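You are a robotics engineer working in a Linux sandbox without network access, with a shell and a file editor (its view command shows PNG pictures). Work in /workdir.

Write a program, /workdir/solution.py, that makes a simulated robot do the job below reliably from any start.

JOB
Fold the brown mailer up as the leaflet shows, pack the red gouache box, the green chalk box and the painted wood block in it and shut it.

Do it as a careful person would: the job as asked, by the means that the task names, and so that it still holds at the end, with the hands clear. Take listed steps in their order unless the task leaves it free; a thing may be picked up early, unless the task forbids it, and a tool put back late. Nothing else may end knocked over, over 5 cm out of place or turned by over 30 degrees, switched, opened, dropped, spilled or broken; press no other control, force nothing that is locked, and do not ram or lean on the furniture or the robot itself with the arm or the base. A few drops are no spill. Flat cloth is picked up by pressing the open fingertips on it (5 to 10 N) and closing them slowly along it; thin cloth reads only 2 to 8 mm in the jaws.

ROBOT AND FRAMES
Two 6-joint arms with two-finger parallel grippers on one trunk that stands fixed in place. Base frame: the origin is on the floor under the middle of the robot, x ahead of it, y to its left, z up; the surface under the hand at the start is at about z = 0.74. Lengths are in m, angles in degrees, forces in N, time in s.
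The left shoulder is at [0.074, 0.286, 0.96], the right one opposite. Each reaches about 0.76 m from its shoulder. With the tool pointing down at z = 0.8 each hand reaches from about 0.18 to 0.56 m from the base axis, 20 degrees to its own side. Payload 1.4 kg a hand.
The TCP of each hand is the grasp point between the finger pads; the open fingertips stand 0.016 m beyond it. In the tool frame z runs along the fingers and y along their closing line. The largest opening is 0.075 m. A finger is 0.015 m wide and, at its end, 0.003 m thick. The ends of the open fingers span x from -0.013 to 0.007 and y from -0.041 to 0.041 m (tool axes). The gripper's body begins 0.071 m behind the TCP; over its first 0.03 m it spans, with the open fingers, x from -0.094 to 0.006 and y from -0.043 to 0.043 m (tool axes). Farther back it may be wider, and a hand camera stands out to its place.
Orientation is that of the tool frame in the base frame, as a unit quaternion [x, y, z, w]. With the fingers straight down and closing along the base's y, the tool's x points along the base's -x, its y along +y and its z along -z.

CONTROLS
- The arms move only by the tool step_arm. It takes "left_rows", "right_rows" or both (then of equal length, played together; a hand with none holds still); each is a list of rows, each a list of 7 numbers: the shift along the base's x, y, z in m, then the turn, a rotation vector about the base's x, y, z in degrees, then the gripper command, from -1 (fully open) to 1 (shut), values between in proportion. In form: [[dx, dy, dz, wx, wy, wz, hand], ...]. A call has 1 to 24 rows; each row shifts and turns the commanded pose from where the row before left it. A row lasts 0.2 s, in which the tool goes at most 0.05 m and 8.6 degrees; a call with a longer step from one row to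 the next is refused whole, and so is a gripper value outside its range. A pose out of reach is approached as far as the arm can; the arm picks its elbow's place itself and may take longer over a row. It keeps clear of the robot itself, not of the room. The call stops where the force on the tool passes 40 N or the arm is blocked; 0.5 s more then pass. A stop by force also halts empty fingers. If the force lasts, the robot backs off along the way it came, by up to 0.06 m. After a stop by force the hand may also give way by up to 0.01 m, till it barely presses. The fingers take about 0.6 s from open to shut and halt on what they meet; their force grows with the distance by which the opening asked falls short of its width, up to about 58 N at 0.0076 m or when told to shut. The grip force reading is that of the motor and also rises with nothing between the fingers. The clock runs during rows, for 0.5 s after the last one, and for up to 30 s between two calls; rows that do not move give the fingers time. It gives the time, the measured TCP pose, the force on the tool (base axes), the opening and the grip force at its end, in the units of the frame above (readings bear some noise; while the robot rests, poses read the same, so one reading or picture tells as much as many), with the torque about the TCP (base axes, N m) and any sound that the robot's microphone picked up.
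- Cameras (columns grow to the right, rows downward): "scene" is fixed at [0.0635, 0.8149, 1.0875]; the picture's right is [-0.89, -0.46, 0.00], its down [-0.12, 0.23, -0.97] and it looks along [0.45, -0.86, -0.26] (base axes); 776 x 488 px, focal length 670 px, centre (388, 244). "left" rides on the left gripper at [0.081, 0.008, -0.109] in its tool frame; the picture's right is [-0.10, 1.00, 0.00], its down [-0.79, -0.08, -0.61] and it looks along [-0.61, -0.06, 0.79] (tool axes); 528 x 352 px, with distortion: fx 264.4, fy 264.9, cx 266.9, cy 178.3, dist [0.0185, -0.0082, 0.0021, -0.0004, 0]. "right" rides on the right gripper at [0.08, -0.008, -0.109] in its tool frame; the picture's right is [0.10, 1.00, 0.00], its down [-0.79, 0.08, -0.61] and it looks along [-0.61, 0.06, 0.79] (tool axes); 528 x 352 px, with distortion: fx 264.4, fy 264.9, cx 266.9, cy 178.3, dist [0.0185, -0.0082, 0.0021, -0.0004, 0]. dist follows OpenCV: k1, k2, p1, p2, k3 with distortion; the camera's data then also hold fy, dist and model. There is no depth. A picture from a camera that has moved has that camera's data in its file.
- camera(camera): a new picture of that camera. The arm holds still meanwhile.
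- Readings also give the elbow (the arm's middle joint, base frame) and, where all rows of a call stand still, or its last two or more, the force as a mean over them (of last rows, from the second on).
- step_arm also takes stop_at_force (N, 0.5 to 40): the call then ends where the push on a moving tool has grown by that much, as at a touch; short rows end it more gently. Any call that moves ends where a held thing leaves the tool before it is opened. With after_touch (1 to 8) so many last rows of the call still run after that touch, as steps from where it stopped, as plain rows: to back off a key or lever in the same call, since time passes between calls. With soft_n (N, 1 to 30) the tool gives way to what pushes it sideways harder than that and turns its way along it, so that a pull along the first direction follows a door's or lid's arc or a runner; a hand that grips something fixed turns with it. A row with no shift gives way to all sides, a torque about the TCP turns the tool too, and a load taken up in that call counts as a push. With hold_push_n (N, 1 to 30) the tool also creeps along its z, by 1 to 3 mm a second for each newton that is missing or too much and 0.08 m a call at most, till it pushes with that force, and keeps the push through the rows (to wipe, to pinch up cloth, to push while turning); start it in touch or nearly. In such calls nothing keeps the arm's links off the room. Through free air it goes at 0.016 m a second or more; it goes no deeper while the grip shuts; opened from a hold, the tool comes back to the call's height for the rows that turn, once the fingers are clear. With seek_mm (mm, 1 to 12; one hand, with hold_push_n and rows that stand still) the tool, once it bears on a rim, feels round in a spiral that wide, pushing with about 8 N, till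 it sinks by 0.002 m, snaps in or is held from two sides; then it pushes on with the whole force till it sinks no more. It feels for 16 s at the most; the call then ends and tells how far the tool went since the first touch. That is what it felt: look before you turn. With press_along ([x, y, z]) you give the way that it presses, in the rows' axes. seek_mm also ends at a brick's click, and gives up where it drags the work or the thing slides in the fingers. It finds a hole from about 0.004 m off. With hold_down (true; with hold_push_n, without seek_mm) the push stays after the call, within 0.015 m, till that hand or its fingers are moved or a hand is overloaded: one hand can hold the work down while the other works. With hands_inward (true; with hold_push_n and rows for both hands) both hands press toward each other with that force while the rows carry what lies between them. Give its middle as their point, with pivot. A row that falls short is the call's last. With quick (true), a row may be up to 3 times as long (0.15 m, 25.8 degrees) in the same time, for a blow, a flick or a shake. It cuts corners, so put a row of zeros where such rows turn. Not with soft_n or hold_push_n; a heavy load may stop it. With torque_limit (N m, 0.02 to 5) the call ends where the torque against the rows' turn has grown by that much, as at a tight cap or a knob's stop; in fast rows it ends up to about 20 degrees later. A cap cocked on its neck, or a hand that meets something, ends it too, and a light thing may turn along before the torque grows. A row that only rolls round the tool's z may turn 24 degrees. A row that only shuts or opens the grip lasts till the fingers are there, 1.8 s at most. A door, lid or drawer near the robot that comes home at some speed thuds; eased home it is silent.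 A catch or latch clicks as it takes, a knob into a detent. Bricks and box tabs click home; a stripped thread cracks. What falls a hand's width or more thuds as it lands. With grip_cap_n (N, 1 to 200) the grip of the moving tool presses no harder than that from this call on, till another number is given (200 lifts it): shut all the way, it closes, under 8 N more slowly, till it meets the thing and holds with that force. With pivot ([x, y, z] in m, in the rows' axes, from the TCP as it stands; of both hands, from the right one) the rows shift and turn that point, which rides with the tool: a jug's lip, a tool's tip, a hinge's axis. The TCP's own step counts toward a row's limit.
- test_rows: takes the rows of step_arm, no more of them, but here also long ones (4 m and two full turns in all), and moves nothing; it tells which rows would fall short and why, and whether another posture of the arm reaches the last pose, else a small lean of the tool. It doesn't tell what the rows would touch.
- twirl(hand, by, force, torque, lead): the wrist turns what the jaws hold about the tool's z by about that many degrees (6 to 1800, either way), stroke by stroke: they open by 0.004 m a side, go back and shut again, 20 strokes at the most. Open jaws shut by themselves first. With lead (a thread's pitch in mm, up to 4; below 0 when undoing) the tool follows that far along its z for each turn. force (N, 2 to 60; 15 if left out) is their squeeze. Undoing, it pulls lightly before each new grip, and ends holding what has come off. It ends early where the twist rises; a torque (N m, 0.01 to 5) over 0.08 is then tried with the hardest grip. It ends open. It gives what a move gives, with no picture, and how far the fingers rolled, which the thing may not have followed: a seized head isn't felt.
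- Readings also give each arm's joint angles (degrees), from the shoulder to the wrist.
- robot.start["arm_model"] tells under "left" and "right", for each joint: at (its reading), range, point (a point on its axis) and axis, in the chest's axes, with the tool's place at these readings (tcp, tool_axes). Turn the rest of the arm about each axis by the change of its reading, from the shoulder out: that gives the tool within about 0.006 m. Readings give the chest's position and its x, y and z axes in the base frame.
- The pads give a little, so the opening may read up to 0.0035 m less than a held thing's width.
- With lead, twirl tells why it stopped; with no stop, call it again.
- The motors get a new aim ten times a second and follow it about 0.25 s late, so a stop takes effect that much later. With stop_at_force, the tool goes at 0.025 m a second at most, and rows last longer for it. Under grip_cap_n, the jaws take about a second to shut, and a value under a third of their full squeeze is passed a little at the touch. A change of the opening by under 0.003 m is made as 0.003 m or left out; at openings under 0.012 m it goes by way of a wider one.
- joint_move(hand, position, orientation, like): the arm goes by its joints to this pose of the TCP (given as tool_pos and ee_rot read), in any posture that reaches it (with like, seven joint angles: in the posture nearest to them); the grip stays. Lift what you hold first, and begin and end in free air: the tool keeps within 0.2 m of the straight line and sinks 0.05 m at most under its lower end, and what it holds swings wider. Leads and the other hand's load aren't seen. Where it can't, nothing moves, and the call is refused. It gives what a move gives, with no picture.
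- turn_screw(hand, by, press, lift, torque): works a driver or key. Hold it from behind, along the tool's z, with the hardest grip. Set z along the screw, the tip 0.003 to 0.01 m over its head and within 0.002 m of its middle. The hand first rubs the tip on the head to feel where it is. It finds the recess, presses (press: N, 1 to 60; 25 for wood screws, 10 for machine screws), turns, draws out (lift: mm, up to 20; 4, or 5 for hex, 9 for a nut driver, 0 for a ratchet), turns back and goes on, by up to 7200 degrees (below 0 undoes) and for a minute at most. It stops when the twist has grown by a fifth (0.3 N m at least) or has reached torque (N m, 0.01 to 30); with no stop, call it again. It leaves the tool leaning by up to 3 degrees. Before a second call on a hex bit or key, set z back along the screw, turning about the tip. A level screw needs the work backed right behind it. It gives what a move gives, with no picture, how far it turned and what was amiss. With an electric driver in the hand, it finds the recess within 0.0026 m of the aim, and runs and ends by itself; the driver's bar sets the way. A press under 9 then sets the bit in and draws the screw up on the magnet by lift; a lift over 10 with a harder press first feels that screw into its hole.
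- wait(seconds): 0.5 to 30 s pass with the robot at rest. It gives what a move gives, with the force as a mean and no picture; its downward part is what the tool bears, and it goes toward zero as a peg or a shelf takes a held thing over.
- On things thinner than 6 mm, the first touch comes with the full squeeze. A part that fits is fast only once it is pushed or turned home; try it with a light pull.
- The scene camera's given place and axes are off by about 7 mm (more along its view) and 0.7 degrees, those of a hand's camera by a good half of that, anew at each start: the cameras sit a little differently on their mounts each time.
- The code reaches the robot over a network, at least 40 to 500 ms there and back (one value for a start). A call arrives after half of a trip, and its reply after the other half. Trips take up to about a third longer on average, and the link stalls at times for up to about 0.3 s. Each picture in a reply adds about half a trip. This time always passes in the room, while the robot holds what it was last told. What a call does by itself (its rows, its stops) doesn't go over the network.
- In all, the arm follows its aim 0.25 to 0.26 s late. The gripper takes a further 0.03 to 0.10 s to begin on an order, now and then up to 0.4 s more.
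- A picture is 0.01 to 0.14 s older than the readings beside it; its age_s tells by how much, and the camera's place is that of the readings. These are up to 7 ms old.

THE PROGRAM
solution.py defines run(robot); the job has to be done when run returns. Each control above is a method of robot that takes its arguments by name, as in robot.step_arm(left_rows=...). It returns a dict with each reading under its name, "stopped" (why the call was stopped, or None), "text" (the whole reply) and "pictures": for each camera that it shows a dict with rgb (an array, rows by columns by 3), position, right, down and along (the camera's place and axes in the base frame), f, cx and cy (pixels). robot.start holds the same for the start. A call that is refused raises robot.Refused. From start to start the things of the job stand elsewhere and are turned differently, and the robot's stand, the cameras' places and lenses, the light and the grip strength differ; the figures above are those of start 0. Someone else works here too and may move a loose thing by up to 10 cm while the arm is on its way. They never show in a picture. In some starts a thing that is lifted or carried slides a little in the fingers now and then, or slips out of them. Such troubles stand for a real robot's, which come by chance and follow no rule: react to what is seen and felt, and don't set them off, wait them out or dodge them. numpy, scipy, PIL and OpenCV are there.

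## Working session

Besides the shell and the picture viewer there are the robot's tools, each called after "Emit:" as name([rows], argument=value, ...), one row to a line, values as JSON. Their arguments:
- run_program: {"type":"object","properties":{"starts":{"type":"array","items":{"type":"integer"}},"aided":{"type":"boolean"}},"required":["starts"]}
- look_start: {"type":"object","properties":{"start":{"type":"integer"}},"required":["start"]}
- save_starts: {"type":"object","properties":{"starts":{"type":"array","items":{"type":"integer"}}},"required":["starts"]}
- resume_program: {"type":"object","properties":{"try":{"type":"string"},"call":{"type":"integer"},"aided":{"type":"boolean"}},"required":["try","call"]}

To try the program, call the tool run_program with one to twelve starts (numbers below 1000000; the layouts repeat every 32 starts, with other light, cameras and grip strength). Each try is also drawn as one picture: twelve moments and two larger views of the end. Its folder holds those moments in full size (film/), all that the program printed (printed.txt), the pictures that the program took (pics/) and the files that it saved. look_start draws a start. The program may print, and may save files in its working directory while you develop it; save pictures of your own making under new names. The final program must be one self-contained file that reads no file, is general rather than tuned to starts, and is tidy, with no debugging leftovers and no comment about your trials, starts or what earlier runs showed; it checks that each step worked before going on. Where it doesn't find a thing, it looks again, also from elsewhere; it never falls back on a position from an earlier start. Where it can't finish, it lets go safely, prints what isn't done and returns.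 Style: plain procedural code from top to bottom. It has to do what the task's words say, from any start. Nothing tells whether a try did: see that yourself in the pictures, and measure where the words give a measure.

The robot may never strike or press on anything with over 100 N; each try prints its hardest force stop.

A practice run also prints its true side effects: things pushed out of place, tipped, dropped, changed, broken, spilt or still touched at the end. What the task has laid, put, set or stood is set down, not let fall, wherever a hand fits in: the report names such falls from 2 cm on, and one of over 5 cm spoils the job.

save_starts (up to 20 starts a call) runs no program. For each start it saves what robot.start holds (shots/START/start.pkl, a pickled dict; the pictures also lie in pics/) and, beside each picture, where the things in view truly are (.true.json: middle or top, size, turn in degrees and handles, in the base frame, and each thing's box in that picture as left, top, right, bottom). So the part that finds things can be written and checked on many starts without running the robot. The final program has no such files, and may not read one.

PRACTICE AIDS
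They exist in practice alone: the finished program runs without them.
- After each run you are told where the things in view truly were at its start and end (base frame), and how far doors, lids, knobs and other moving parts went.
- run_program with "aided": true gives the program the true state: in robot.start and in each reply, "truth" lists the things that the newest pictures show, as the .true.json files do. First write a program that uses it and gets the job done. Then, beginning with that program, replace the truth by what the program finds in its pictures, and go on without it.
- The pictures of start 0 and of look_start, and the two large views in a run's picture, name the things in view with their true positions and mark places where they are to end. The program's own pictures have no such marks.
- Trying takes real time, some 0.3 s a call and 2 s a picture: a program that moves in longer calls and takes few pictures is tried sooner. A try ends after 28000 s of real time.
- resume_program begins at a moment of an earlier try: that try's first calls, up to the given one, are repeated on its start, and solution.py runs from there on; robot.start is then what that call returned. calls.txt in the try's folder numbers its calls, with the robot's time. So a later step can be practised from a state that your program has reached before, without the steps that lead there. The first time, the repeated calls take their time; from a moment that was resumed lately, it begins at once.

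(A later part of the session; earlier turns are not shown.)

```bash
cd /workdir && cat steps.py
```

```text
from vision import *

BOX_PLACE = np.array([386.0, 0, -90])
PACKING_PITCH = 33
EAR_FOLDED = 68
TUCK_STOP = 113       # the tuck's angle at which it meets the folded wings


def place(hand, ahead, out, up):
    """Point given from the middle of the base panel: away from the robot, towards the hand's side, above the table."""
    x, y, yaw = state['box']
    return np.array([x, y, TABLE]) + rot_z(wrap(yaw, 90)) @ [ahead, hand * out, up]


def tool_axes(hand, lean, pitch=0, spin=0):
    """The body leans out to the hand's side by lean and back to the robot by pitch; spin turns the camera inwards."""
    return rot_x(-hand * lean) @ rot_y(-pitch) @ rot_z(hand * spin) @ DOWN


def key(hand, ahead, out, up, lean, pitch=0, spin=0, gap=0, finger=0, push=(0, 0, 0), contact=(0, 0, 0), tilt=0, **pace):
    """finger 1: the point is the tip of the outer finger, -1: of the inner one. push: ahead, out, up. tilt turns the tool as the lid turns in shutting."""
    rot = rot_z(wrap(state['box'][2], 90)) @ rot_y(-tilt) @ tool_axes(hand, lean, pitch, spin)
    at = place(hand, ahead, out, up) - finger * hand * max(gap, 0) / 2 * rot[:, 1]
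    return dict(at=at, rot=rot, gap=gap, push=place(hand, *push) - place(hand, 0, 0, 0), contact=contact, **pace)


def rise(hand, up=150):
    at = state[hand]['aim']['at']
    return [dict(push=np.zeros(3), at=at + [0, 0, 6]), dict(at=[at[0], at[1], max(TABLE + up, at[2] + 6)])]


def let_go(hand, gap=40, back=70):
    aim = state[hand]['aim']
    return [dict(gap=gap, push=np.zeros(3), rows=3), dict(at=aim['at'] - back * aim['rot'][:, 2])]


def aside(hand):
    return key(hand, -35, 200, 120, 20, 25)


def resting(hand):
    return dict(at=[350, 310 * hand, TABLE + 200], rot=tool_axes(hand, 10, 15))


def withdraw():
    """Lets go of whatever is held and takes both hands up and out of the way."""
    for hand in HANDS:
        state[hand]['aim']['gap'] = read_gap(hand)
        for keys in (lambda: let_go(hand, min(read_gap(hand) + 16, OPEN)), lambda: rise(hand, 255 if hand * read_tip(hand)[0][1] < 100 else 130),
                     lambda: [resting(hand)]):
            try:
                move(hand, *keys())
            except Trouble as trouble:
                print(trouble)
    regain_command()


def need(fact, what):
    if not fact:
        raise Trouble(what)


def pinching(hand, layers):
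    return abs(read_gap(hand) - CARD * layers) < 2.2


def look_with_both(x, y, out, up, lean, pitch, spin, gap=OPEN):
    move_both({hand: [dict(at=[x, y + hand * out, TABLE + up], rot=tool_axes(hand, lean, pitch, spin), gap=gap, push=np.zeros(3))] for hand in HANDS})
    return [take_picture(hand) for hand in HANDS]


def survey():
    """Finds the blank and calibrates both arms on its outline."""
    best = {hand: (0, None, None) for hand in HANDS}
    for view in [(340, 40, 190, 200, 0, 0, -50), (380, 40, 260, 190, 0, 0, -85), (310, 40, 150, 200, 0, 0, 0)]:
        for picture in look_with_both(*view):
            score, pose = search_blank(picture)
            if score > best[picture['hand']][0]:
                best[picture['hand']] = score, picture, pose
        if min(score for score, *_ in best.values()) > 0.5:
            break
    need(min(score for score, *_ in best.values()) > 0.35, 'the flat mailer was not found')
    views = [best[hand][1:] for hand in HANDS]
    pose = views[0][1]
    middle = pose[:2] + rot_z(pose[2])[:2, 1] * 60
    x, y = np.clip(middle[0], 370, 420), np.clip(middle[1], -30, 90)
    for ahead, *view in [(-30, 120, 130, 35, 0, 0, 40), (20, 150, 130, 10, -5, -70, 0), (-40, 110, 110, 15, 15, -25, 20),
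                         (10, 110, 110, 45, -10, 20, 60), (-30, 110, 60, 40, 5, -10, 0), (30, 170, 70, 5, 20, -80, 0),
                         (20, 130, 170, 20, 10, -45, 75), (-20, 190, 60, 0, 0, -20, 30), (-10, 150, 90, 15, -5, -40, 0)]:
        views += [(picture, None) for picture in look_with_both(x + ahead, y, *view)]
    pose, arms, agreeing = calibrate(views, pose)
    note('agree %s' % np.array(agreeing))
    need(np.percentile(agreeing, 30) > 20, 'the pictures of the flat mailer do not agree')
    for hand, arm in arms.items():
        state[hand].update(arm)
        state[hand]['aim']['at'], state[hand]['aim']['rot'] = true_tip(hand, state[hand]['joints'])
    state.update(box=pose, folds={}, items={}, packed=set(), table=table_seen([picture for picture, _ in views]))
    note('survey')
    return True


def find_items(items, views=1):
    """Looks over both sides of the table, from one place after the other, until these items are found."""
    best = {item: (0.5, None) for item in items}
    for count, view in enumerate([(300, 0, 340, 200, 0, 0, 0), (390, 0, 250, 200, 0, 0, 65), (420, 0, 400, 170, 0, 0, -70), (300, 0, 220, 170, 0, 10, -15)], 1):
        pictures = look_with_both(*view)
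        state['table'] |= table_seen(pictures)
        for item in items:
            for picture in pictures:
                score, pose = search_item(item, picture, [430, 320 * picture['hand']], 310)
                if score > best[item][0]:
                    best[item] = score, fit_item(item, picture, pose)[0]
        if count >= views and min(score for score, _ in best.values()) > 0.7:
            break
    for item, (_, pose) in best.items():
        need(pose is not None, 'the %s was not found' % item)
        state['items'][item] = pose
    state['found'] = best


def grip_axes(heading, pitch):
    return rot_z(heading) @ rot_y(-pitch) @ DOWN


def over_item(pose, heading, pitch, up, gap, back=0, **pace):
    return dict(at=[pose[0] - back * cos(heading), pose[1] - back * sin(heading), TABLE + up], rot=grip_axes(heading, pitch), gap=gap, push=np.zeros(3), **pace)


def above_item(pose, heading, pitch):
    return over_item(pose, heading, pitch, 55, OPEN, min(20, 10 + 0.8 * pitch))


def room_at(hand, *points):
    """The least room that the arm has at these points: in its joints, beside the robot's platform and beside the standing box."""
    room, sizes = [], np.array([45, 45, 45, 25, 25, 15])
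    for point in points:
        parts = point['at'] + np.array([(89, 0, -136), (-44, 0, -182), (-90, 0, -80), (-90, 55, -70), (-90, -55, -70), (0, 0, 0)]) @ point['rot'].T
        room += [inverse(hand, point['at'] - FINGER_TIP * point['rot'][:, 2], point['rot'])[1] - 8,
                 (np.hypot(np.maximum(parts[:, 0] - 150, 0), np.maximum(parts[:, 2] - 893, 0)) - sizes).min()]
        if state['folds']:
            room.append((np.linalg.norm(np.maximum(abs(parts[:, :2] - state['box'][:2]) - [62, 145], 0), axis=1) - sizes).min() + 5)
    return min(room)


def room_at_item(hand, pose, heading, pitch):
    return room_at(hand, over_item(pose, heading, pitch, 7, 0), above_item(pose, heading, pitch))


def other_items(item):
    return {other: pose for other, pose in state['items'].items() if other != item and other not in state['packed']}


def room_beside(item, points):
    """The least distance of these points from the other items on the table."""
    return min([(abs((points - pose[:2]) @ rot_z(pose[2])[:2, :2]) - np.divide(ITEMS[other][:2], 2)).max(-1).min()
                for other, pose in other_items(item).items()], default=OPEN)


def open_table(hand, pose):
    return np.clip(pose[0], 360, 520), hand * np.clip(hand * pose[1], 330, 420)


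def way_to_item(hand, pose, heading, pitch):
    return [over_item(open_table(hand, pose), heading / 2, 15, 110, OPEN), above_item(pose, heading, pitch)]


def grip_for(hand, item):
    """Heading and pitch for taking an item by its long sides, with the pitch for packing if there is room. None if no grip fits."""
    pose = state['items'][item]
    if room_beside(item, pose[:2] + np.outer([1, -1], rot_z(pose[2])[:2, 1]) * (OPEN / 2 + 2)) < 7:
        return None
    grips = [(pitch, room_at_item(hand, pose, heading, pitch), heading) for pitch in range(PACKING_PITCH, -30, -6) for heading in wrap(pose[2] + np.array([0, 180]))]
    for pitch, room, heading in sorted(grips, reverse=True):
        if room > 0 and in_reach(hand, *way_to_item(hand, pose, heading, pitch), over_item(pose, heading, pitch, 7, OPEN)):
            return heading, pitch


def distance_from(mask):
    return MAP_CELL * cv2.distanceTransform(np.uint8(mask == 0), cv2.DIST_L2, 3)


def distance_to(pose):
    return np.linalg.norm(map_points()[..., :2] - pose[:2], axis=2)


def free_spot(hand, item, pitch):
    """A place beside the work at which the item can be set down with this pitch, and taken again for packing."""
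    room = distance_from(state['work area'] | ~state['table'])
    for pose in other_items(item).values():
        room = np.minimum(room, distance_to(pose) - 45)
    points = map_points()[::3, ::3].reshape(-1, 3)
    merit = 6 * np.minimum(room[::3, ::3].ravel(), 65) - np.linalg.norm(points[:, :2] - [400, 370 * hand], axis=1)
    for spot in points[np.argsort(-merit)[:1500]] * [1, 1, 0]:
        if min(room_at_item(hand, spot, 0, tilt) for tilt in (pitch, PACKING_PITCH)) > 4 and in_reach(hand, *way_to_item(hand, spot, 0, PACKING_PITCH)):
            return spot
    return np.array([400, 370 * hand, 0])


def push_item(hand, item):
    """Where no grip fits, the flat of the shut fingers pushes the item towards a free place."""
    pose = state['items'][item]
    x, y, _ = free_spot(hand, item, PACKING_PITCH) - pose
    waiting = over_item(open_table(hand, pose), 0, 15, 110, 0)
    stances = [(0, 0), (15, 0), (30, 0), (0, 25), (15, 20), (-20, 0), (40, 0)]       # the body leans over the item, and away from the robot
    for least, turn, (lean, away), spin in itertools.product((0, -20), (0, 25, -25, 50, -50, 80, -80, 120, -120), stances, (90, -90)):
        axes = rot_z(np.degrees(np.arctan2(y, x)) + turn)
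        way, half = axes[:2, 0], abs(axes[:2, 0] @ rot_z(pose[2])[:2, :2]) @ ITEMS[item][:2] / 2
        rot = rot_y(away) @ axes @ rot_y(lean) @ rot_z(spin) @ DOWN
        at = lambda along, up, **pace: dict(at=np.r_[pose[:2] + (along - half) * way, TABLE + up], rot=rot, **pace)
        keys = [at(0, 70), at(-20, 28, rows=4), at(-20, 8, step=4), at(55, 8, step=8), at(55, 70)]
        safe = room_beside(item, keys[2]['at'][:2]) > 20 and pose[0] + 55 * way[0] > min(pose[0] - 10, state['edge'] + 60)
        if safe and room_at(hand, *keys) > least and in_reach(hand, waiting, *keys):
            move(hand, *rise(hand, 55), waiting, *keys, waiting)
            note('pushed %d %d %d %d' % (turn, lean, away, spin), hand)
            return
    raise Trouble('the %s is out of reach' % item)


def holding(hand, item):
    return abs(read_gap(hand) - ITEMS[item][1] + 1) < 5


def pick_up(item):
    """Looks at the item from just above until it lies where the hand expects it, then takes it a little off the table."""
    for _ in range(8):
        pose = state['items'][item]
        hand = 1 if pose[1] > 0 else -1
        move(-hand, *rise(-hand, 130), resting(-hand))
        grip = grip_for(hand, item)
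        if not grip:
            push_item(hand, item)
            find_items([item])
            continue
        heading, pitch = grip
        move(hand, *rise(hand, 55), *way_to_item(hand, pose, heading, pitch), dict(rows=2))
        picture = take_picture(hand)
        score, seen = search_item(item, picture, pose, 130)
        if score < 0.5:
            note('lost %.2f' % score)
            move(hand, way_to_item(hand, pose, heading, pitch)[0])
            find_items([item])
            continue
        state['items'][item] = seen = fit_item(item, picture, seen)[0]
        note('hover', hand); state['hovered'](item, score, picture, grip)
        if np.hypot(*(seen - pose)[:2]) > 15 or abs(wrap(seen[2] - heading, 180)) > 8:
            continue
        heading += wrap(seen[2] - heading, 180)
        over = lambda up, gap, **pace: over_item(seen, heading, pitch, up, gap, -4 * (pitch == PACKING_PITCH), **pace)
        move(hand, over(28, OPEN, rows=3), over(7, OPEN, step=4), over(7, OPEN, rows=2), over(7, 0), dict(rows=6), grip_cap_n=12)
        note('grasp', hand)
        if holding(hand, item):
            move(hand, over(35, 0, rows=3), over_item(open_table(hand, pose), heading / 2, pitch, 35, 0, step=25))
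            if holding(hand, item):
                return hand, pitch
        note('missed', hand)
        move(hand, dict(gap=OPEN))
    raise Trouble('the %s could not be picked up' % item)


def put_aside(item, hand, pitch):
    """Sets the item down on a free place beside the work, lying so that it can be taken for packing."""
    spot = free_spot(hand, item, pitch)
    move(hand, over_item(spot, 0, pitch, 35, 0, step=25))
    carried = holding(hand, item)
    move(hand, over_item(spot, 0, pitch, 16, 0, rows=2), over_item(spot, 0, pitch, 5, 0, step=3), dict(rows=2), dict(gap=OPEN), over_item(spot, 0, pitch, 120, OPEN))
    note('parked', hand)
    state['items'][item] = spot
    if not carried:
        find_items([item])
    return carried


def blank_route():
    """Poses that take the blank crosswise, with the lid before one hand and the front wall before the other."""
    pose, hand, far = state['box'], state['lid_hand'], state['far']
    change = np.r_[[np.clip(far - 245, 355, 400), 20 - 70 * hand] - pose[:2], wrap(90 - 90 * hand - pose[2])]
    poses = pose + np.outer(np.linspace(0, 1, 4 + int(max(abs(change[2]) / 3, np.hypot(*change[:2]) / 8))), change)
    corners = np.vstack(CORNERS)[:, :2]
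    for later in poses[1:]:
        later[0] -= max(0, on_blank(later, corners)[:, 0].max() - max(far, on_blank(pose, corners)[:, 0].max()))
    return poses


def mark_work_area():
    """Finds how far the table is free, and what part of it the folding needs."""
    x, y, _ = np.moveaxis(map_points(), -1, 0)
    state['edge'] = x[cv2.erode(np.uint8(state['table']), np.ones((7, 15))).sum(1) > 20].min() - 3 * MAP_CELL
    state['table'] |= (footprint(state['box']) > 0) | (np.min([distance_to(pose) for pose in state['items'].values()], 0) < 70)
    state['table'] = cv2.morphologyEx(np.uint8(state['table']), cv2.MORPH_CLOSE, np.ones((13, 13))) * (x > state['edge']) > 0
    state['far'] = x[~state['table'] & (x > 560) & (abs(y - 20) < 170)].min(initial=800) - 15
    state['lid_hand'] = 1 if cos(state['box'][2]) > 0 else -1
    state['work area'] = sum(footprint(pose) for pose in blank_route()) + (distance_to(BOX_PLACE) < 245) + ((abs(x - 385) < 80) & (abs(y) < 285)) > 0
    state['surveyed']()


def clear_work_area(margin=55):
    find_items(ITEMS, views=2)
    if 'work area' not in state:
        mark_work_area()
    room = distance_from(state['work area'])
    return all([put_aside(item, *pick_up(item)) for item in ITEMS if room[distance_to(state['items'][item]) < MAP_CELL].min(initial=margin) < margin])


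def look_at_blank(guess):
    middle = guess[:2] + rot_z(guess[2])[:2, 1] * 60
    pictures = look_with_both(np.clip(middle[0] - 50, 310, 400), np.clip(middle[1], -30, 90), 130, 190, 5, 0, -20, 0)
    pose, _, agreeing = fit_mailer(pictures, guess, {}, reaches=(30, 20, 12, 6, 3), doubt=(40, 40, 15))
< truncated lines 308-672 >
...urn key(hand, ahead, out, up, np.degrees(np.arctan2(higher, -across)), pitch, gap=np.hypot(across, higher), **more)


def scoop_side(hand):
    scooping = lambda angle: key(hand, -10, 90.7 + 108 * cos(angle), 1.5 + 108 * sin(angle), 48, 15 + angle / 6, gap=np.clip(angle - 35, 0, 52), finger=-1)
    move(hand, key(hand, -10, 275, 45, 48, 15), key(hand, -10, 270, 25, 48, 15, rows=4), key(hand, -10, 252, 8, 48, 15, rows=4), dict(scooping(3), step=12),
         *map(scooping, range(10, 86, 5)), astride(hand, (99, 58), (62, 102), rows=3))
    note('in', hand)


def gather_side(hand):
    """Takes up a side that has been rolled before and has sprung half open."""
    move(hand, astride(hand, (215, 90), (170, 140), -10, 25), astride(hand, (175, 25), (140, 90), -10, 25, step=15), astride(hand, (130, 40), (95, 105), -5, 28, step=8),
         astride(hand, (99, 52), (60, 105), step=8))
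    note('gather', hand)


def press_crest(hand):
    """The palm bears on the crest of the rolled side while the fingers knead it, till the tabs click into their slots."""
    crest = lambda top, gap, force=0, out=87, **more: bearing(hand, -40, top + relief, gap, 47, force, out=out, **more)
    relief = 0
    move(hand, astride(hand, (95, 36), (66, 36), 28, 47, rows=3), crest(82, 24, out=84, rows=3), crest(76, 24, 5, 84, rows=3), crest(75, 24, 12, 86, rows=2), grip_cap_n=50)
    # squeeze, then for each stroke: top, gap, force, out, lean, rows
    kneading = [(50, (75, 0, 14, 89, 0, 4)), (4, (74, 0, 14, 90, 0, 3), (72, 0, 28, 92, 0, 4), (72, 0, 28, 88, -7, 5)), (50, (72, 18, 28, 92, 0, 4)),
                (50, (72, 0, 24, 87, -3, 4)), (12, (72, 0, 28, 82, -8, 5)), (50, (72, 20, 24, 78, -7, 6))]
    for squeeze, *strokes in 3 * kneading:
        move(hand, *[crest(*shape, lean=lean, rows=rows) for *shape, lean, rows in strokes], dict(rows=2 if squeeze == 50 else 3), grip_cap_n=squeeze)
        note('crest', hand)
        if state['clicks'] or read_gap(hand) < 2 * CARD:
            return
        relief += max(0, reading(hand, 'contact_force')[2] - 29)


def leave_side(hand):
    move(hand, dict(push=np.zeros(3), gap=max(26, state[hand]['aim']['gap']), rows=5), key(hand, 5, 87.3, 70, 0, 40, gap=32), key(hand, -25, 87.3, 105, 0, 35, gap=32), aside(hand))


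def fold_side(hand):
    """First lifts the side's edge off the table, so that a finger can get under it. Then rolls the side over the ears and locks it."""
    outer, top, inner = [(name, -hand) for name in ('outer', 'top', 'inner')]
    clicked = state['folds'].get(top) == 90
    check_box([outer, inner] if inner in state['folds'] else ['front', 'back'], hand=-hand)
    folds = state['folds']
    wall, rolled = folds.get(outer, 0), folds.get(inner, 0)
    if clicked and wall > 75:
        folds.update({outer: 90, inner: 90})
        return True
    if wall < 25 and folds.get(top):       # a wall that stays down is held by ears that stick out
        folds.update({top: 0, ('front ear', -hand): 60, ('back ear', -hand): 60})
        return sweep_ears(hand)
    flat = wall < 25 and 76 * sin(wall) + 70 * sin(wall + rolled) < 16
    move_both({-hand: hold_astride(-hand, 20 if flat else 15), hand: [key(hand, -15, 220, 120, 15, 20, gap=60)]})
    note('hold', -hand)
    if flat:
        folds.update({outer: 0, inner: 15})
        lift_edge(hand, -10, 165, 72.5, 25, 76)
        leave_side(-hand)
        return False
    (gather_side if wall >= 25 else scoop_side)(hand)
    folds.update({outer: 50, top: 30, inner: 73})
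    state['clicks'] = 0
    move(hand, astride(hand, (99, 52), (48, 86), 5, 35, rows=3))
    note('level', hand)
    if folds.get(('top', hand)) != 90:
        draw_ears_down(-hand)
    move(hand, astride(hand, (99, 48), (46, 62), 15, 40, rows=3), astride(hand, (98, 42), (50, 46), 26, 46, rows=3))
    note('rolled', hand)
    if np.linalg.norm(trailing(hand)) < 18:
        press_crest(hand)
    leave_side(hand)
    leave_side(-hand)
    note('left', 2)
    if state['clicks']:
        folds.update(dict.fromkeys([outer, top, inner, 'front', 'back', ('front ear', -hand), ('back ear', -hand)], 90))


def look_into_box(hand, item, floor):
    """Tells whether the item lies in the box, on the others or beside them."""
    move(hand, key(hand, -30, 60, 170, 15, 10, -80, OPEN))
    picture = take_picture(hand)
    score, pose = max((search_item(item, picture, state['box'], 55, level) for level in (floor, CARD)), key=lambda match: match[0])
    note('inbox', hand); state['boxed'](item, score, pose, picture)
    move(hand, aside(hand))
    return score > 0.55 and all(abs((pose - state['box'])[:2] @ rot_z(state['box'][2])[:2, :2]) < [65, 40])


def box_in_place(hand):
    pose, _, agreeing = fit_mailer([take_picture(hand)], state['box'], state['folds'])
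    note('still %d %s' % (agreeing, pose - state['box']))
    return agreeing > 40 and np.hypot(*(pose - state['box'])[:2]) < 18


def pack(item, floor):
    """Lays the item in the middle of the box, on what lies there already. The other hand's camera watches the box meanwhile."""
    check_box([], [(-70, 150, 170, 10, 15, -50)])
    if item in state['packed'] and any(look_into_box(hand, item, floor) for hand in HANDS):
        return True
    hand, pitch = pick_up(item)
    if pitch == PACKING_PITCH:
        carrying = lambda ahead, out, up, **pace: key(hand, ahead, out, up, 0, PACKING_PITCH, **pace)
        way = [carrying(-25, 190, 35, step=25), carrying(-25, 165, 97), carrying(-25, 0, 97, step=25), carrying(0, 0, 92)]
        move_both({hand: [dict(rot=way[0]['rot']), *way], -hand: [key(-hand, -70, 235, 190, 20, 15, -50)]})
        note('carry', hand)
        if not holding(hand, item) or box_in_place(-hand):
            state['packed'].add(item)
            if holding(hand, item):
                move(hand, carrying(0, 0, floor + 22, step=15), carrying(0, 0, floor + 5, step=3), dict(rows=2))
                note('down', hand)
            move(hand, dict(gap=ITEMS[item][1] + 24), dict(rows=2), key(hand, -5, 0, 100, 0, PACKING_PITCH, gap=OPEN), aside(hand))
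            return False
        move(hand, *way[::-1])
    put_aside(item, hand, pitch)


def on_lid(lid, tuck, reach, off):
    """Ahead and up of a point off the outside of the tuck (reach from its crease) or of the lid (reach below 0)."""
    slope = lid + tuck * (reach > 0)
    return np.array([56.5 - 109.6 * sin(lid) - reach * sin(slope) + off * cos(slope), 70.7 + 109.6 * cos(lid) + reach * cos(slope) + off * sin(slope)])


def look_at_lid(*loose):
    return check_box(list(loose), [(-10, 230, 210, 15, 0, -85, OPEN), (-70, 230, 210, 15, 15, -50, OPEN)])


def fold_tuck(hand):
    """The other hand reaches over the flat wing and pinches the edge of the lid, while a fingertip sweeps the tuck round."""
    def sweeping(tuck, out=45, force=0):
        ahead, up = on_lid(0, tuck, reach, 7.5)
        return key(hand, ahead, out, up, 70, np.interp(tuck, [0, 70], [26, 10]), -90, push=(-force * cos(tuck), 0, -force * sin(tuck)), tilt=np.interp(tuck, [0, 140], [-45, 20]))

    if look_at_lid('tuck')[0] > 55:
        return True
    state['folds']['tuck'] = 70
    reach = state.get('tuck reach', 43)
    force = 160 / reach
    at_lid = lambda out, gap, **more: key(-hand, 55, out, 125 + (out - 68) / 3, 72, 3, -90, gap, **more)
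    move(-hand, key(-hand, 20, 210, 150, 50, 15, -55, 60), at_lid(170, 66), at_lid(68, 66, step=20), at_lid(68, 10, rows=6))
    shut(-hand, 25)
    note('clamp', -hand)
    need(pinching(-hand, 1), 'the fingers missed the lid')
    move(hand, key(hand, 40, 190, 190, 55, 15, -50), sweeping(-30, 130), sweeping(-30), *[sweeping(a, force=np.interp(a, [0, 40], [0, force])) for a in np.linspace(-20, 125, 17)])
    note('swept', hand)
    lag = trailing(hand)[2]
    state['tuck reach'] = np.clip(reach + 5 * np.sign(lag), 30, 53)       # a fingertip that ran ahead slipped off the edge, one that lags stuck near the crease
    move(hand, sweeping(125, force=force + np.clip((lag - 5) / 5, 0, 3)), dict(rows=5))
    note('dwelt', hand)
    move(hand, *map(sweeping, np.linspace(120, 45, 6)), sweeping(45, 130))
    move(-hand, at_lid(68, 50, rows=4), at_lid(170, 50))
    note('free', hand)


def at_wing(hand, angle, gap, reach, **more):
    """The nearer fingertip on the outside of the wing as it stands at this angle."""
    return key(hand, 55 - reach * sin(angle) + 3 * cos(angle), 79.7 + reach * cos(angle) + 2 * sin(angle), 112, 76, 3, -90, gap, finger=-1, **more)


def fold_wing(hand):
    """The other hand holds the front wall. One finger sweeps the wing round, then both pinch it against the lid."""
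    wing = 'wing', -hand
    if wing in state['folds'] and look_at_lid(wing)[0] > 60:
        return True
    state['folds'][wing] = 95
    reach = (42, 35, 28)[state['attempt'] % 3]       # nearer the crease if the edge has slipped off
    sweeping = lambda angle, **pace: at_wing(hand, angle, np.interp(angle, [45, 85, 125], [0, 66, 58]), reach, **pace)
    move(hand, key(hand, 20, 220, 160, 50, 15, -55))
    grip_front_wall(-hand)
    move(hand, at_wing(hand, -25, 0, 105), at_wing(hand, -50, 0, 55), *map(sweeping, range(-35, 46, 10)))
    note('sweep', hand)
    move(hand, *map(sweeping, range(55, 126, 10)))
    note('sweep', hand)
    move(hand, at_wing(hand, 168, 13, 27, rows=7))
    shut(hand, 10)
    pause(1)
    note('pinch', hand)
    move(hand, sweeping(125, rows=6), at_wing(hand, 85, 62, 42, rows=4), key(hand, 20, 170, 130, 70, 8, -80, 60), key(hand, -20, 230, 150, 40, 15, -55))
    release_front_wall(-hand)
    note('left', 2)


def around_tuck(hand, lid, tuck, reach, above=0, squeeze=0, press=0, stiffen=0, **pace):
    """One fingertip on the lid and one on the tuck, this far from their crease. press pushes them on, stiffen pushes along the lid."""
    tilt = lid + tuck / 2 - 90
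    outward = np.array([-sin(tilt), cos(tilt)])
    on_top, on_tuck = on_lid(lid, tuck, -reach, 1.5), on_lid(lid, tuck, reach, 1.5)
    ahead, up = (on_top + on_tuck) / 2 + (6 + above) * outward
    force = stiffen * np.array([sin(lid), -cos(lid)]) - press * outward
    return key(hand, ahead, 52, up, 70, 7, -90, min(np.linalg.norm(on_top - on_tuck) + above - squeeze, OPEN), push=(force[0], 0, force[1]), tilt=tilt, **pace)


def on_top_of_lid(hand, lid, tilt=8, gap=OPEN, force=0, **pace):
    ahead, up = on_lid(lid, 0, -35, 1.5) + 6 * np.array([-sin(tilt), cos(tilt)])
    return key(hand, ahead, 52, up, 70, 7, -90, gap, finger=1, push=(-force * cos(lid), 0, -force * sin(lid)), tilt=tilt, **pace)


def lid_in_grip(hand, lid):
    """The lid's angle, as told by the place and the opening of the fingers around the tuck's crease."""
    ahead, _, up = (read_tip(hand)[0] - place(hand, 56.5, 0, 70.7)) @ rot_z(wrap(state['box'][2], 90))
    tilt, beyond = lid + TUCK_STOP / 2 - 90, read_gap(hand) / 2 * np.tan(np.radians(TUCK_STOP / 2)) - 8.7
    return np.degrees(np.arctan2(beyond * sin(tilt) - ahead, up + beyond * cos(tilt)))


def lead_tuck_in(hand, first):
    """Pinches the tuck against the wings and lowers the lid till the tuck's edge is behind the front wall. If it lands on the wall, takes it anew."""
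    around = lambda *shape, **pace: around_tuck(hand, *shape, **pace)
    move(hand, key(hand, 40 - first, 170, 220, 55, 15, -50, 60), around(first, 72, 42, 45))
    for harder in (0, 1, 2):
        start, caught = np.array([first + 2, 72, 42, 0, 0, 0, 0]), np.array([first / 2 + 24, TUCK_STOP, 40, 0, 5 + 3 * harder, 1.7, 2.5 + harder])
        over_wall = caught + [22 - first / 2, 0, -5, 0, 0, 0, -1.2]
        move(hand, around(first, 72, 42, 8, step=12), around(*start, rows=2),
             *[around(*shape) for shape in start + np.minimum(np.outer(np.linspace(0.1, 1, 10), [1, 1, 1, 1, 1, 2, 2]), 1) * (caught - start)], grip_cap_n=10)
        note('V', hand)
        move(hand, *[around(*shape) for shape in np.linspace(caught, over_wall, 8)[1:]], grip_cap_n=10)
        note('L46', hand)
        move(hand, *[around(lid, *over_wall[1:]) for lid in range(48, 71, 2)], grip_cap_n=10)
        note('L70 %.0f' % lid_in_grip(hand, 70), hand)
        if lid_in_grip(hand, 70) > 64:
            return
        first = 28
        move(hand, around(40, *over_wall[1:5], rows=6), around(first, 80, 40, 8, rows=6))
    raise Trouble('the tuck did not pass the front wall')


def shut_lid(hand):
    lid = look_at_lid('lid', 'tuck')[0]
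    if lid > 78:
        return True
    on_top = lambda *pose, **more: on_top_of_lid(hand, *pose, **more)
    if lid < 42:
        state['folds'].update(lid=30, tuck=65)
        lead_tuck_in(hand, max(lid, 0))
        move(hand, on_top(71, 24, 41, 4, rows=3), on_top(73, 8, 52, 4.5, rows=4), on_top(76, 6, 64, 4.5, rows=3), grip_cap_n=10)
        note('open', hand)
    else:
        move(hand, key(hand, -30, 170, 190, 50, 15, -50, OPEN), on_top(lid - 15), on_top(76, force=3, step=6))
    state['folds'].update(lid=90, tuck=90)
    move(hand, *[on_top(lid, force=5) for lid in range(78, 91, 3)], on_top(91, force=9, rows=3))
    note('down', hand)
    pause(8)
    move(hand, on_top(90, rows=3), on_top(84, rows=4), on_top(70, rows=3), key(hand, -30, 170, 130, 50, 15, -50))
    note('free', hand)


def jobs():
    floors = CARD + np.cumsum([0] + [height for _, _, height, _ in ITEMS.values()])
    return [('finding the mailer', survey), ('making room on the table', clear_work_area), ('turning the blank', turn_blank),
            ("lifting the front wall's edge", start_front_wall), ('folding the back wall', fold_back_wall), ('folding the front wall', fold_front_wall),
            ('turning the box', turn_box),
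            *[('folding the %s ears' % HANDS[hand], fold_ears, hand) for hand in HANDS],
            *[('locking the %s side' % HANDS[hand], fold_side, hand) for hand in HANDS],
            *[('packing the ' + item, pack, item, floor) for item, floor in zip(ITEMS, floors)],
            ('folding the tuck', fold_tuck, 1),
            *[('folding the %s wing' % HANDS[hand], fold_wing, hand) for hand in HANDS],
            ('shutting the lid', shut_lid, -1)]


def persist(step, *arguments):
    """A step looks first, does what is still missing and tells whether it found its work done. If it keeps failing, an item may have got in its way."""
    for attempt in range(10):
        state['attempt'] = attempt
        try:
            if attempt == 5 and 'work area' in state and not state['packed']:
                withdraw()
                clear_work_area(30)
            if step(*arguments):
                return True
        except (Trouble, state['robot'].Refused) as trouble:
            print('Trying again:', trouble)
            withdraw()
    return False


def run(robot):
    state.update(robot=robot, reply=robot.start)
    for hand in HANDS:
        start_arm(hand)
    left = jobs()
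    while left and persist(*left[0][1:]):
        print('Done:', left.pop(0)[0])
    withdraw()
    if left:
        print('Not done:', ', '.join(what for what, *_ in left))
```

```bash
cd /workdir && sed -n 300,680p steps.py
```

```text
    room = distance_from(state['work area'])
    return all([put_aside(item, *pick_up(item)) for item in ITEMS if room[distance_to(state['items'][item]) < MAP_CELL].min(initial=margin) < margin])


def look_at_blank(guess):
    middle = guess[:2] + rot_z(guess[2])[:2, 1] * 60
    pictures = look_with_both(np.clip(middle[0] - 50, 310, 400), np.clip(middle[1], -30, 90), 130, 190, 5, 0, -20, 0)
    pose, _, agreeing = fit_mailer(pictures, guess, {}, reaches=(30, 20, 12, 6, 3), doubt=(40, 40, 15))
    if agreeing < 150:
        pose, _, agreeing = fit_mailer(pictures, max(map(search_blank, pictures), key=lambda match: match[0])[1], {})
    need(agreeing > 100, 'the flat mailer was lost from sight')
    state['box'] = pose
    note('seen %d' % agreeing)


def on_blank(pose, points):
    return np.asarray(points) @ rot_z(pose[2])[:2, :2].T + pose[:2]


def drag_blank(poses):
    """Two fingertips press on the blank, far apart, and take it through these poses."""
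    spots = np.array([(side * u, v) for side in (1, -1) for u, v in [(113, -90), (113, 90), (108, 185), (125, 0), (200, 0)]])
    tracks = np.array([on_blank(pose, spots) for pose in poses])
    apart = tracks[:, :, None] - tracks[:, None]
    cost = {hand: (np.maximum(max(240, state['edge'] + 20) - tracks[..., 0], 0) + np.maximum(np.hypot(tracks[..., 0] - 60, tracks[..., 1] - 300 * hand) - 510, 0)).max(0)
            for hand in HANDS}
    merit = np.minimum(apart[..., 1].min(0), 260) - 4 * (cost[1][:, None] + cost[-1])
    chosen = dict(zip(HANDS, np.unravel_index(merit.argmax(), merit.shape)))

    def touch(hand, i, up, force=0, pull=(0, 0), **pace):
        x, y = tracks[i, chosen[hand]]
        rot = tool_axes(hand, np.clip(22 - hand * y / 12, 0, 25), np.clip((x - 330) / 8, 0, 25), np.clip(x - 340, -70, 0))
        return dict(at=[x, y, TABLE + up], rot=rot, gap=0, push=[*pull, -force], **pace)

    def pulling(hand, i):
        way = tracks[i, chosen[hand]] - tracks[i - 1, chosen[hand]]
        return touch(hand, i, CARD, 8, 3.5 * way / (np.linalg.norm(way) + 0.3) + extra[hand])

    move_both({hand: [touch(hand, 0, 70), touch(hand, 0, 25), touch(hand, 0, 12, rows=2), touch(hand, 0, CARD, step=3), touch(hand, 0, CARD, 8, rows=3)] for hand in HANDS})
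    extra = {hand: np.zeros(2) for hand in HANDS}
    for part in np.array_split(np.arange(1, len(poses)), 3) + [[-1, -1]]:
        move_both({hand: [pulling(hand, i) for i in part] for hand in HANDS})
        for hand in HANDS:
            extra[hand] = np.clip(extra[hand] + 0.12 * (state[hand]['aim']['at'] - read_tip(hand)[0])[:2], -3, 3)
    note('drag', 2)
    move_both({hand: [touch(hand, -1, CARD, 3, rows=2), touch(hand, -1, 10), touch(hand, -1, 70)] for hand in HANDS})
    state['box'] = poses[-1]


def turn_blank():
    for slack in (1, 1, 1, 1.3, 1.6, 2, 2):
        look_at_blank(state['box'])
        poses = blank_route()
        turn, shift = abs(poses[-1, 2] - poses[0, 2]), np.hypot(*(poses[-1] - poses[0])[:2])
        if turn < 4 * slack and shift < 15 * slack:
            return True
        drag_blank(poses[:int(np.ceil(len(poses) / np.ceil(max(turn / 50, shift / 130))))])


def look_at_box(loose, views, farther={}):
    """Finds the mailer anew and gives the angles of the loose creases. A hand may stand farther out than the view says."""
    pictures, fits = [], []
    for ahead, out, *view in views:
        move_both({hand: [key(hand, ahead, out + farther.get(hand, 0), *view)] for hand in HANDS})
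        pictures += [take_picture(hand) for hand in HANDS]
    regain_command()
    for shift in [(0, 0, 0)] + [(80 * cos(angle), 80 * sin(angle), 0) for angle in range(0, 360, 45)]:
        pose = search_mailer(pictures, state['box'] + shift, state['folds'], [])[0] if any(shift) else state['box']
        fits.append(fit_mailer(pictures, *search_mailer(pictures, pose, state['folds'], loose), dict.fromkeys(loose, 8)))
        if fits[-1][2] > 75 * len(pictures):
            break
    pose, folds, _ = max(fits, key=lambda fit: fit[2])
    for name in loose:
        folds[name] = search_crease(pictures, pose, folds, name)
    pose, folds, agreeing = fit_mailer(pictures, pose, folds, dict.fromkeys(loose, 2), reaches=(6, 3))
    pose, folds = state['looked'](pictures, loose, pose, folds, agreeing, len(fits))
    need(agreeing > 30 * len(pictures), 'the mailer was lost from sight')
    state.update(box=pose, folds=folds)
    return [folds[name] for name in loose]


def at_front_wall(hand, up, gap, **pace):
    return key(hand, -56.5, 45 + (up - 48) / 2, up, 35, 0, -90, gap, **pace)


def grip_front_wall(hand):
    move(hand, at_front_wall(hand, 125, 44), at_front_wall(hand, 48, 44, step=15), at_front_wall(hand, 48, 10, rows=4))
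    shut(hand, 25)
    note('front', hand)
    need(pinching(hand, 1), 'the fingers missed the front wall')


def release_front_wall(hand):
    move(hand, at_front_wall(hand, 48, 40, rows=4), at_front_wall(hand, 125, 40), key(hand, -50, 200, 170, 30, 0, -85))


def way_to_place():
    change = BOX_PLACE - state['box']
    return np.r_[change[:2], wrap(change[2])]


def check_box(loose, views=((-15, 150, 175, 3, 0, -85, OPEN), (-70, 150, 170, 10, 15, -50)), hand=None):
    """Looks at the standing box. If it has strayed from where both arms reach it well, this hand or the nearer one takes it back there."""
    angles = look_at_box(loose, views)
    first, change = state['box'], way_to_place()
    if (np.hypot(*change[:2]) < 13 and abs(change[2]) < 5) or state['folds'].get('lid', 0) > 22:
        return angles
    hand, keys = hand or (1 if first[1] > 0 else -1), []
    grip_front_wall(hand)
    for t in np.linspace(0, 1, 6 + int(np.linalg.norm(change) / 8))[1:]:
        state['box'] = first + t * change
        keys.append(at_front_wall(hand, 48, 0))
    move(hand, *keys, dict(rows=2))
    release_front_wall(hand)
    note('centred', hand)
    return look_at_box(loose, views)


def hold(hand, ahead, out, lean, pitch=0, spin=0, force=15, over=110):
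    k = lambda up, **more: key(hand, ahead, out, up, lean, pitch, spin, **more)
    return [k(over), k(25), k(12, rows=2), k(CARD, step=3), k(CARD, push=(0, 0, -force), rows=3)]


def trailing(hand):
    """How far the fingertips are from their aim: ahead, out, up."""
    return (read_tip(hand)[0] - state[hand]['aim']['at']) @ rot_z(wrap(state['box'][2], 90)) * [1, hand, 1]


def lift_edge(hand, ahead, hinge, length, pitch=0, top=68):
    """Presses a finger's pad against the edge of a flat flap and takes it up, so that it stays off the table. If the edge slips off, takes it anew."""
    edge = hinge + length
    k = lambda out, up, lean=10, **more: key(hand, ahead, out, up + 6 * sin(pitch), lean, pitch, gap=60, finger=1, **more)

    def arc(a, force=12, **pace):
        return k(hinge + length * cos(a), length * sin(a) + floor, 10 - min(a, 26), push=(0, -force * cos(a), -force * sin(a) / 2), **pace)

    for down in (10, 11, 12):
        move(hand, k(edge + 16, 45), k(edge + 16, 20), k(edge + 16, 7, rows=2), k(edge + 16, 0, step=3), k(edge + 16, 0, push=(0, 0, -down), rows=4),
             k(edge, 0, push=(0, -6, -down), step=3), k(edge, 0, push=(0, -12, 1 - down), rows=4))
        note('press', hand)
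        at_edge, floor = trailing(hand)[1] > -16, min(trailing(hand)[2], 0)
        if at_edge:
            move(hand, arc(1, rows=6), arc(14, rows=8), arc(28, rows=4))
        if trailing(hand)[1] > -20:
            move(hand, *[arc(a, np.interp(a, [28, 60], [12, 8])) for a in range(32, top + 1, 4)])
        note('top', hand)
        slipped = at_edge and trailing(hand)[1] < -7.5
        move(hand, dict(push=np.zeros(3), rows=3), k(edge + 16, 50, rows=4))
        if not slipped:
            return


def settle(hand):
    """Leans harder by as much as the fingertips trail their aim."""
    aim = state[hand]['aim']
    move(hand, dict(push=aim['push'] + np.clip((aim['at'] - read_tip(hand)[0]) * [0.3, 0.3, 0.5], -4, 4), rows=2))


def look_at_walls():
    return look_at_box(['front', 'back'], [(-70, 190, 190, 15, 15, -50)], {state['lid_hand']: 100})


def start_front_wall():
    """Lifts the front wall's edge off the table, so that a finger can get under it later."""
    hand = state['lid_hand']
    if 'front' in state['folds'] and look_at_walls()[0] > 12:
        return True
    state['folds']['front'] = 25
    move_both({hand: hold(hand, 10, 10, 42, force=20), -hand: [key(-hand, 25, 150, 120, 8, gap=60)]})
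    lift_edge(-hand, 25, 56.5, 68.5)
    move(hand, *rise(hand, 60))


def on_wall(hand, angle, lean, reach=52, **more):
    """Shut fingertips on the outside of the front or back wall as it stands at this angle."""
    return key(hand, 20, 56.5 + reach * cos(angle) + 3 * sin(angle), 1.5 + reach * sin(angle) - 3 * cos(angle), lean, **more)


def overfold_wall(hand, first, leans):
    """Folds a wall far past upright, as it springs back by about two fifths."""
    lean = lambda angle: np.interp(angle, [40, 95], leans)
    move(hand, *[on_wall(hand, a, lean(a), push=np.interp(a, [30, 140], [0, 4]) * np.array([0, -sin(a), cos(a)])) for a in np.linspace(first, 142, 13)])
    pause(5)
    note('dwelt', hand)
    move(hand, *[on_wall(hand, a, leans[1]) for a in np.linspace(142, 70, 8)[1:]])


def pull_lid_up(hand):
    """Takes the tuck and pulls the lid and the back wall up with it, so that they stay off the table."""
    def holding_tuck(back, slope, gap=0, beyond=0, pull=2, **pace):
        out, up = 56.5 + 178.8 * cos(back) + (44 + beyond) * cos(slope), 1.5 + 178.8 * sin(back) + (44 + beyond) * sin(slope)
        return key(hand, 0, out, up, 90 - slope, 20, gap=gap, push=(0, pull * cos(back), pull * sin(back)), **pace)

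    move_both({hand: [key(hand, 0, 320, 90, 10)], -hand: [key(-hand, 0, 130, 100, 20)]})
    move(-hand, *hold(-hand, -20, -165, 38, force=18, over=80))
    lift_edge(hand, 0, 235.3, 63.7)
    move(-hand, *rise(-hand, 40), *hold(-hand, 0, 25, 55, force=18, over=70))
    move(hand, holding_tuck(0, 42, 70, 61, 0), holding_tuck(0, 42, 70, 4, 0, step=12), holding_tuck(0, 42, 10, pull=0, rows=6))
    shut(hand, 25)
    note('pinch', hand)
    need(pinching(hand, 1), 'the fingers missed the tuck')
    move(hand, *[holding_tuck(*shape) for shape in np.linspace((0, 42), (85, 72), 17)[1:]])
    note('up', hand)
    pause(2)
    move(hand, *[holding_tuck(*shape, pull=1) for shape in np.linspace((85, 72), (45, 52), 7)[1:]], holding_tuck(45, 52, 40, pull=0, rows=4), holding_tuck(45, 52, 40, 45, 0))
    note('let go', hand)


def fold_back_wall():
    hand = state['lid_hand']
    angle = state['folds'].get('back', 0) > 10 and look_at_walls()[1]
    if angle > 62:
        return True
    state['folds'].update(back=81, tuck=8)
    if angle < 10:
        pull_lid_up(hand)
    else:
        move(-hand, *hold(-hand, 0, 25, 55, force=18, over=90))
    move(hand, key(hand, 10, 325, 150, 45), key(hand, 10, 310, 36, 60), key(hand, 10, 200, 24, 62), on_wall(hand, 35, 62, step=12))
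    note('under', hand)
    overfold_wall(hand, 45, (62, 40))
    move(hand, key(hand, 10, 190, 60, 40), key(hand, 0, 280, 120, 30))
    move(-hand, key(-hand, 0, 25, CARD + 3, 55, rows=3), key(-hand, 0, 120, 70, 55))
    note('free', hand)


def over_lid(hand):
    """The way of the hand on the lid's side over the standing lid to the middle of the box."""
    return [key(hand, 0, 240, 270, 25, 35), key(hand, 0, 0, 275, 10, 38), key(hand, 0, -25, 200, 0, 30)]


def fold_front_wall():
    hand = -state['lid_hand']
    if state['folds']['front'] > 62 and look_at_walls()[0] > 62:
        return True
    state['folds']['front'] = 81
    move(hand, key(hand, 20, 240, 90, 40))
    move(-hand, *over_lid(-hand), key(-hand, -20, -20, 40, 0, 30), *hold(-hand, -20, 20, 0, 30, over=30))
    note('hold', -hand)
    move(hand, key(hand, 20, 150, 60, 45), key(hand, 20, 145, 25, 45), key(hand, 20, 140, 8, 45), on_wall(hand, 10, 45, 58, rows=2))
    overfold_wall(hand, 25, (48, 48))
    move(hand, key(hand, 10, 130, 110, 30), key(hand, 0, 260, 130, 30))
    move(-hand, *rise(-hand, 30), key(-hand, -20, -20, 60, 0, 30), *over_lid(-hand)[::-1])
    note('free', hand)


def turn_box():
    """Takes the front wall and turns the box so that the lid is at the far side."""
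    hand = state['lid_hand']
    if abs(wrap(state['box'][2] + 90)) < 45:
        check_box(['front', 'back'])
        return True
    grip = lambda up, gap, out=-58, **more: key(hand, -35, out, up, 0, 20, gap=gap, **more)
    move_both({hand: over_lid(hand), -hand: [key(-hand, 0, 330, 150, 20)]})
    move(hand, grip(110, 0, -20), grip(110, 70, -52), grip(42, 70, -52), grip(42, 10, -56, rows=5))
    shut(hand, 25)
    note('grip', hand)
    need(pinching(hand, 1), 'the fingers missed the front wall')
    first, aim = state['box'], state[hand]['aim']
    change = way_to_place()
    middle = np.r_[first[:2], 0]
    move(hand, *[dict(at=middle + np.r_[t * change[:2], 0] + rot_z(t * change[2]) @ (aim['at'] - middle), rot=rot_z(t * change[2]) @ aim['rot'])
                 for t in np.linspace(0, 1, 21)[1:]])
    state['box'] = first + change
    move(hand, dict(gap=40, rows=4), *rise(hand, 130))
    note('turned', hand)


def on_ear(end, angle, wall, up, reach=38):
    """A point just outside the ear of the back wall (end 1) or of the front wall (end -1): ahead, out, up."""
    inward = reach * sin(angle) - 4 * cos(angle)
    return end * (56.5 + up * cos(wall) - inward * sin(wall)), 87.4 + reach * cos(angle) + 4 * sin(angle), 1.5 + up * sin(wall) + inward * cos(wall)


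def sweep_back_ear(hand):
    """The push stays low, where it folds the ear sooner than its wall."""
    def sweeping(a):
        tip = on_ear(1, a, np.interp(a, [90, 168], [80, 60]), np.interp(a, [30, 80, 115, 150], [21, 28, 28, 23]), np.interp(a, [20, 60, 100, 140], [30, 23, 23, 35]))
        return key(hand, *tip, np.interp(a, [70, 130], [58, 46]), np.interp(a, [20, 120], [-6, 35]), np.interp(a, [60, 130], [0, 35]))

    move(hand, key(hand, 20, 220, 80, 50, 10), key(hand, 92, 190, 35, 58, 0), key(hand, 90, 120, 23, 58, -3, step=15))
    for part in np.split(np.linspace(0, 160, 24), 6):
        move(hand, *map(sweeping, part))
        note('sweep', hand)
    settle(hand)
    pause(3)
    note('dwelt', hand)
    move(hand, *map(sweeping, (145, 130, 110, 90)), key(hand, 5, 150, 55, 50, 25, 10))
    note('free', hand)


def erect_back_wall(hand):
    """A fingertip behind the lid's wing brings the back wall up again."""
    on_wing = lambda angle, out=115, **more: key(hand, 60 + 120 * cos(angle), out, 120 * sin(angle), 58, 12, **more)
    move(hand, key(hand, 40, 230, 100, 50, 10), on_wing(40, 190), *map(on_wing, range(40, 93, 4)), dict(rows=3))
    move(hand, on_wing(68, step=8), on_wing(68, 200), aside(hand))
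    state['folds']['back'] = 79
    note('erect', hand)


def pinch_front_ear(hand):
    """One finger sweeps the ear round, then both pinch it against the wall."""
    def far_finger(ahead, out, up, gap, pitch=0, spin=-90, **more):
        return key(hand, ahead, out, up, 49, pitch, spin, gap, finger=1, **more)

    sweeping = lambda a, *pose, **pace: far_finger(*on_ear(-1, a, 82, 24, np.interp(a, [30, 70], [41, 33])), *pose, **pace)
    move(hand, far_finger(0, 190, 70, 0, 0), far_finger(-65, 165, 35, 0, 5, -100), far_finger(-85, 150, 28, 0, 10, -112), far_finger(-85, 131, 26, 0, 15, -112, step=15),
         *[sweeping(a, 0, 20, -112) for a in np.linspace(0, 56, 8)])
    note('sweep', hand)
    move(hand, sweeping(56, 0))
    note('turn', hand)
    move(hand, sweeping(56, 60, rows=10))
    note('open', hand)
    for part in np.split(np.linspace(62, 115, 9), 3):
        move(hand, *[sweeping(a, 60) for a in part])
        note('sweep', hand)
    move(hand, far_finger(-32, 60, 22, 40, rows=4), far_finger(-51, 56, 22, 10, rows=5), dict(rows=6))
    note('over', hand)
    move(hand, far_finger(-25, 70, 22, 50, rows=5), far_finger(-22, 100, 22, 54, rows=3), far_finger(-22, 150, 70, 54))
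    note('free', hand)


def sweep_ears(hand):
    """The other hand holds the base down while this one folds the ears that still stand out."""
    folds, front, back = state['folds'], ('front ear', -hand), ('back ear', -hand)
    inside = lambda ahead, up, out=52, **more: key(-hand, ahead, out, up, 10, 30, -25, **more)
    move_both({-hand: [inside(-30, 105), *hold(-hand, 3, 52, 10, 30, -25, over=60)], hand: [key(hand, -20, 190, 120, 30, 20)]})
    note('hold', -hand)
    if folds['back'] < 73:
        erect_back_wall(hand)
    if folds.get(back, 0) <= EAR_FOLDED:
        folds[back] = 86
        sweep_back_ear(hand)
    if folds.get(front, 0) <= EAR_FOLDED:
        folds[front] = 86
        pinch_front_ear(hand)
    erect_back_wall(hand)
    move(-hand, inside(3, 10, rows=2), inside(0, 60), inside(-30, 105, 60), aside(-hand))


def fold_ears(hand):
    ears = [('front ear', -hand), ('back ear', -hand)]
    if ears[1] in state['folds'] and min(check_box(['front', 'back', *ears])[2:]) > EAR_FOLDED:
        return True
    sweep_ears(hand)


def bearing(hand, ahead, top, gap, pitch=47, force=0, drag=0, out=87.4, share=1, lean=0, **more):
    """Fingers astride a side of the box; ahead, out and top are the place of the palm's edge."""
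    return key(hand, *([ahead, out, top] - tool_axes(hand, lean, pitch) @ PALM * [1, hand, 1]), lean, pitch,
               gap=gap, push=(drag, 0, -force), contact=share * PALM, **more)


def hold_astride(hand, force):
    k = lambda up, **more: key(hand, 0, 84, up, 3, 30, gap=50, **more)
    return [key(hand, -25, 87, 105, 3, 32, gap=50), k(65), k(25), k(12, rows=2), k(CARD, step=3), k(CARD, push=(0, 0, -force), rows=3)]


def draw_ears_down(hand):
    """Stands both walls upright: the palm drags the front ear along, then the fingers draw the back ear down."""
    move(hand, dict(push=np.zeros(3), rows=2), bearing(hand, -61, 86, 34, 42), bearing(hand, -61, 82, 28, 53), bearing(hand, -61, 73, 28, 53, step=3),
         bearing(hand, -61, 73, 28, 53, 3, rows=2))
    move(hand, bearing(hand, -46, 70, 28, 53, 4, 1, step=4))
    note('drag', hand)
    move(hand, bearing(hand, -46, 70, 0, 53, 4, rows=3), dict(rows=4), grip_cap_n=14)
    move(hand, bearing(hand, -46, 69, 0, 41, 16, share=0.6, rows=6), dict(rows=2))
    note('stroke', hand)


def astride(hand, outer, inner, ahead=0, pitch=32, **more):
    """outer, inner: the tips of the two fingers at a side wall, as out and up."""
    (out, up), (across, higher) = np.add(outer, inner) / 2, np.subtract(inner, outer)
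    return key(hand, ahead, out, up, np.degrees(np.arctan2(higher, -across)), pitch, gap=np.hypot(across, higher), **more)


def scoop_side(hand):
    scooping = lambda angle: key(hand, -10, 90.7 + 108 * cos(angle), 1.5 + 108 * sin(angle), 48, 15 + angle / 6, gap=np.clip(angle - 35, 0, 52), finger=-1)
    move(hand, key(hand, -10, 275, 45, 48, 15), key(hand, -10, 270, 25, 48, 15, rows=4), key(hand, -10, 252, 8, 48, 15, rows=4), dict(scooping(3), step=12),
         *map(scooping, range(10, 86, 5)), astride(hand, (99, 58), (62, 102), rows=3))
    note('in', hand)
```

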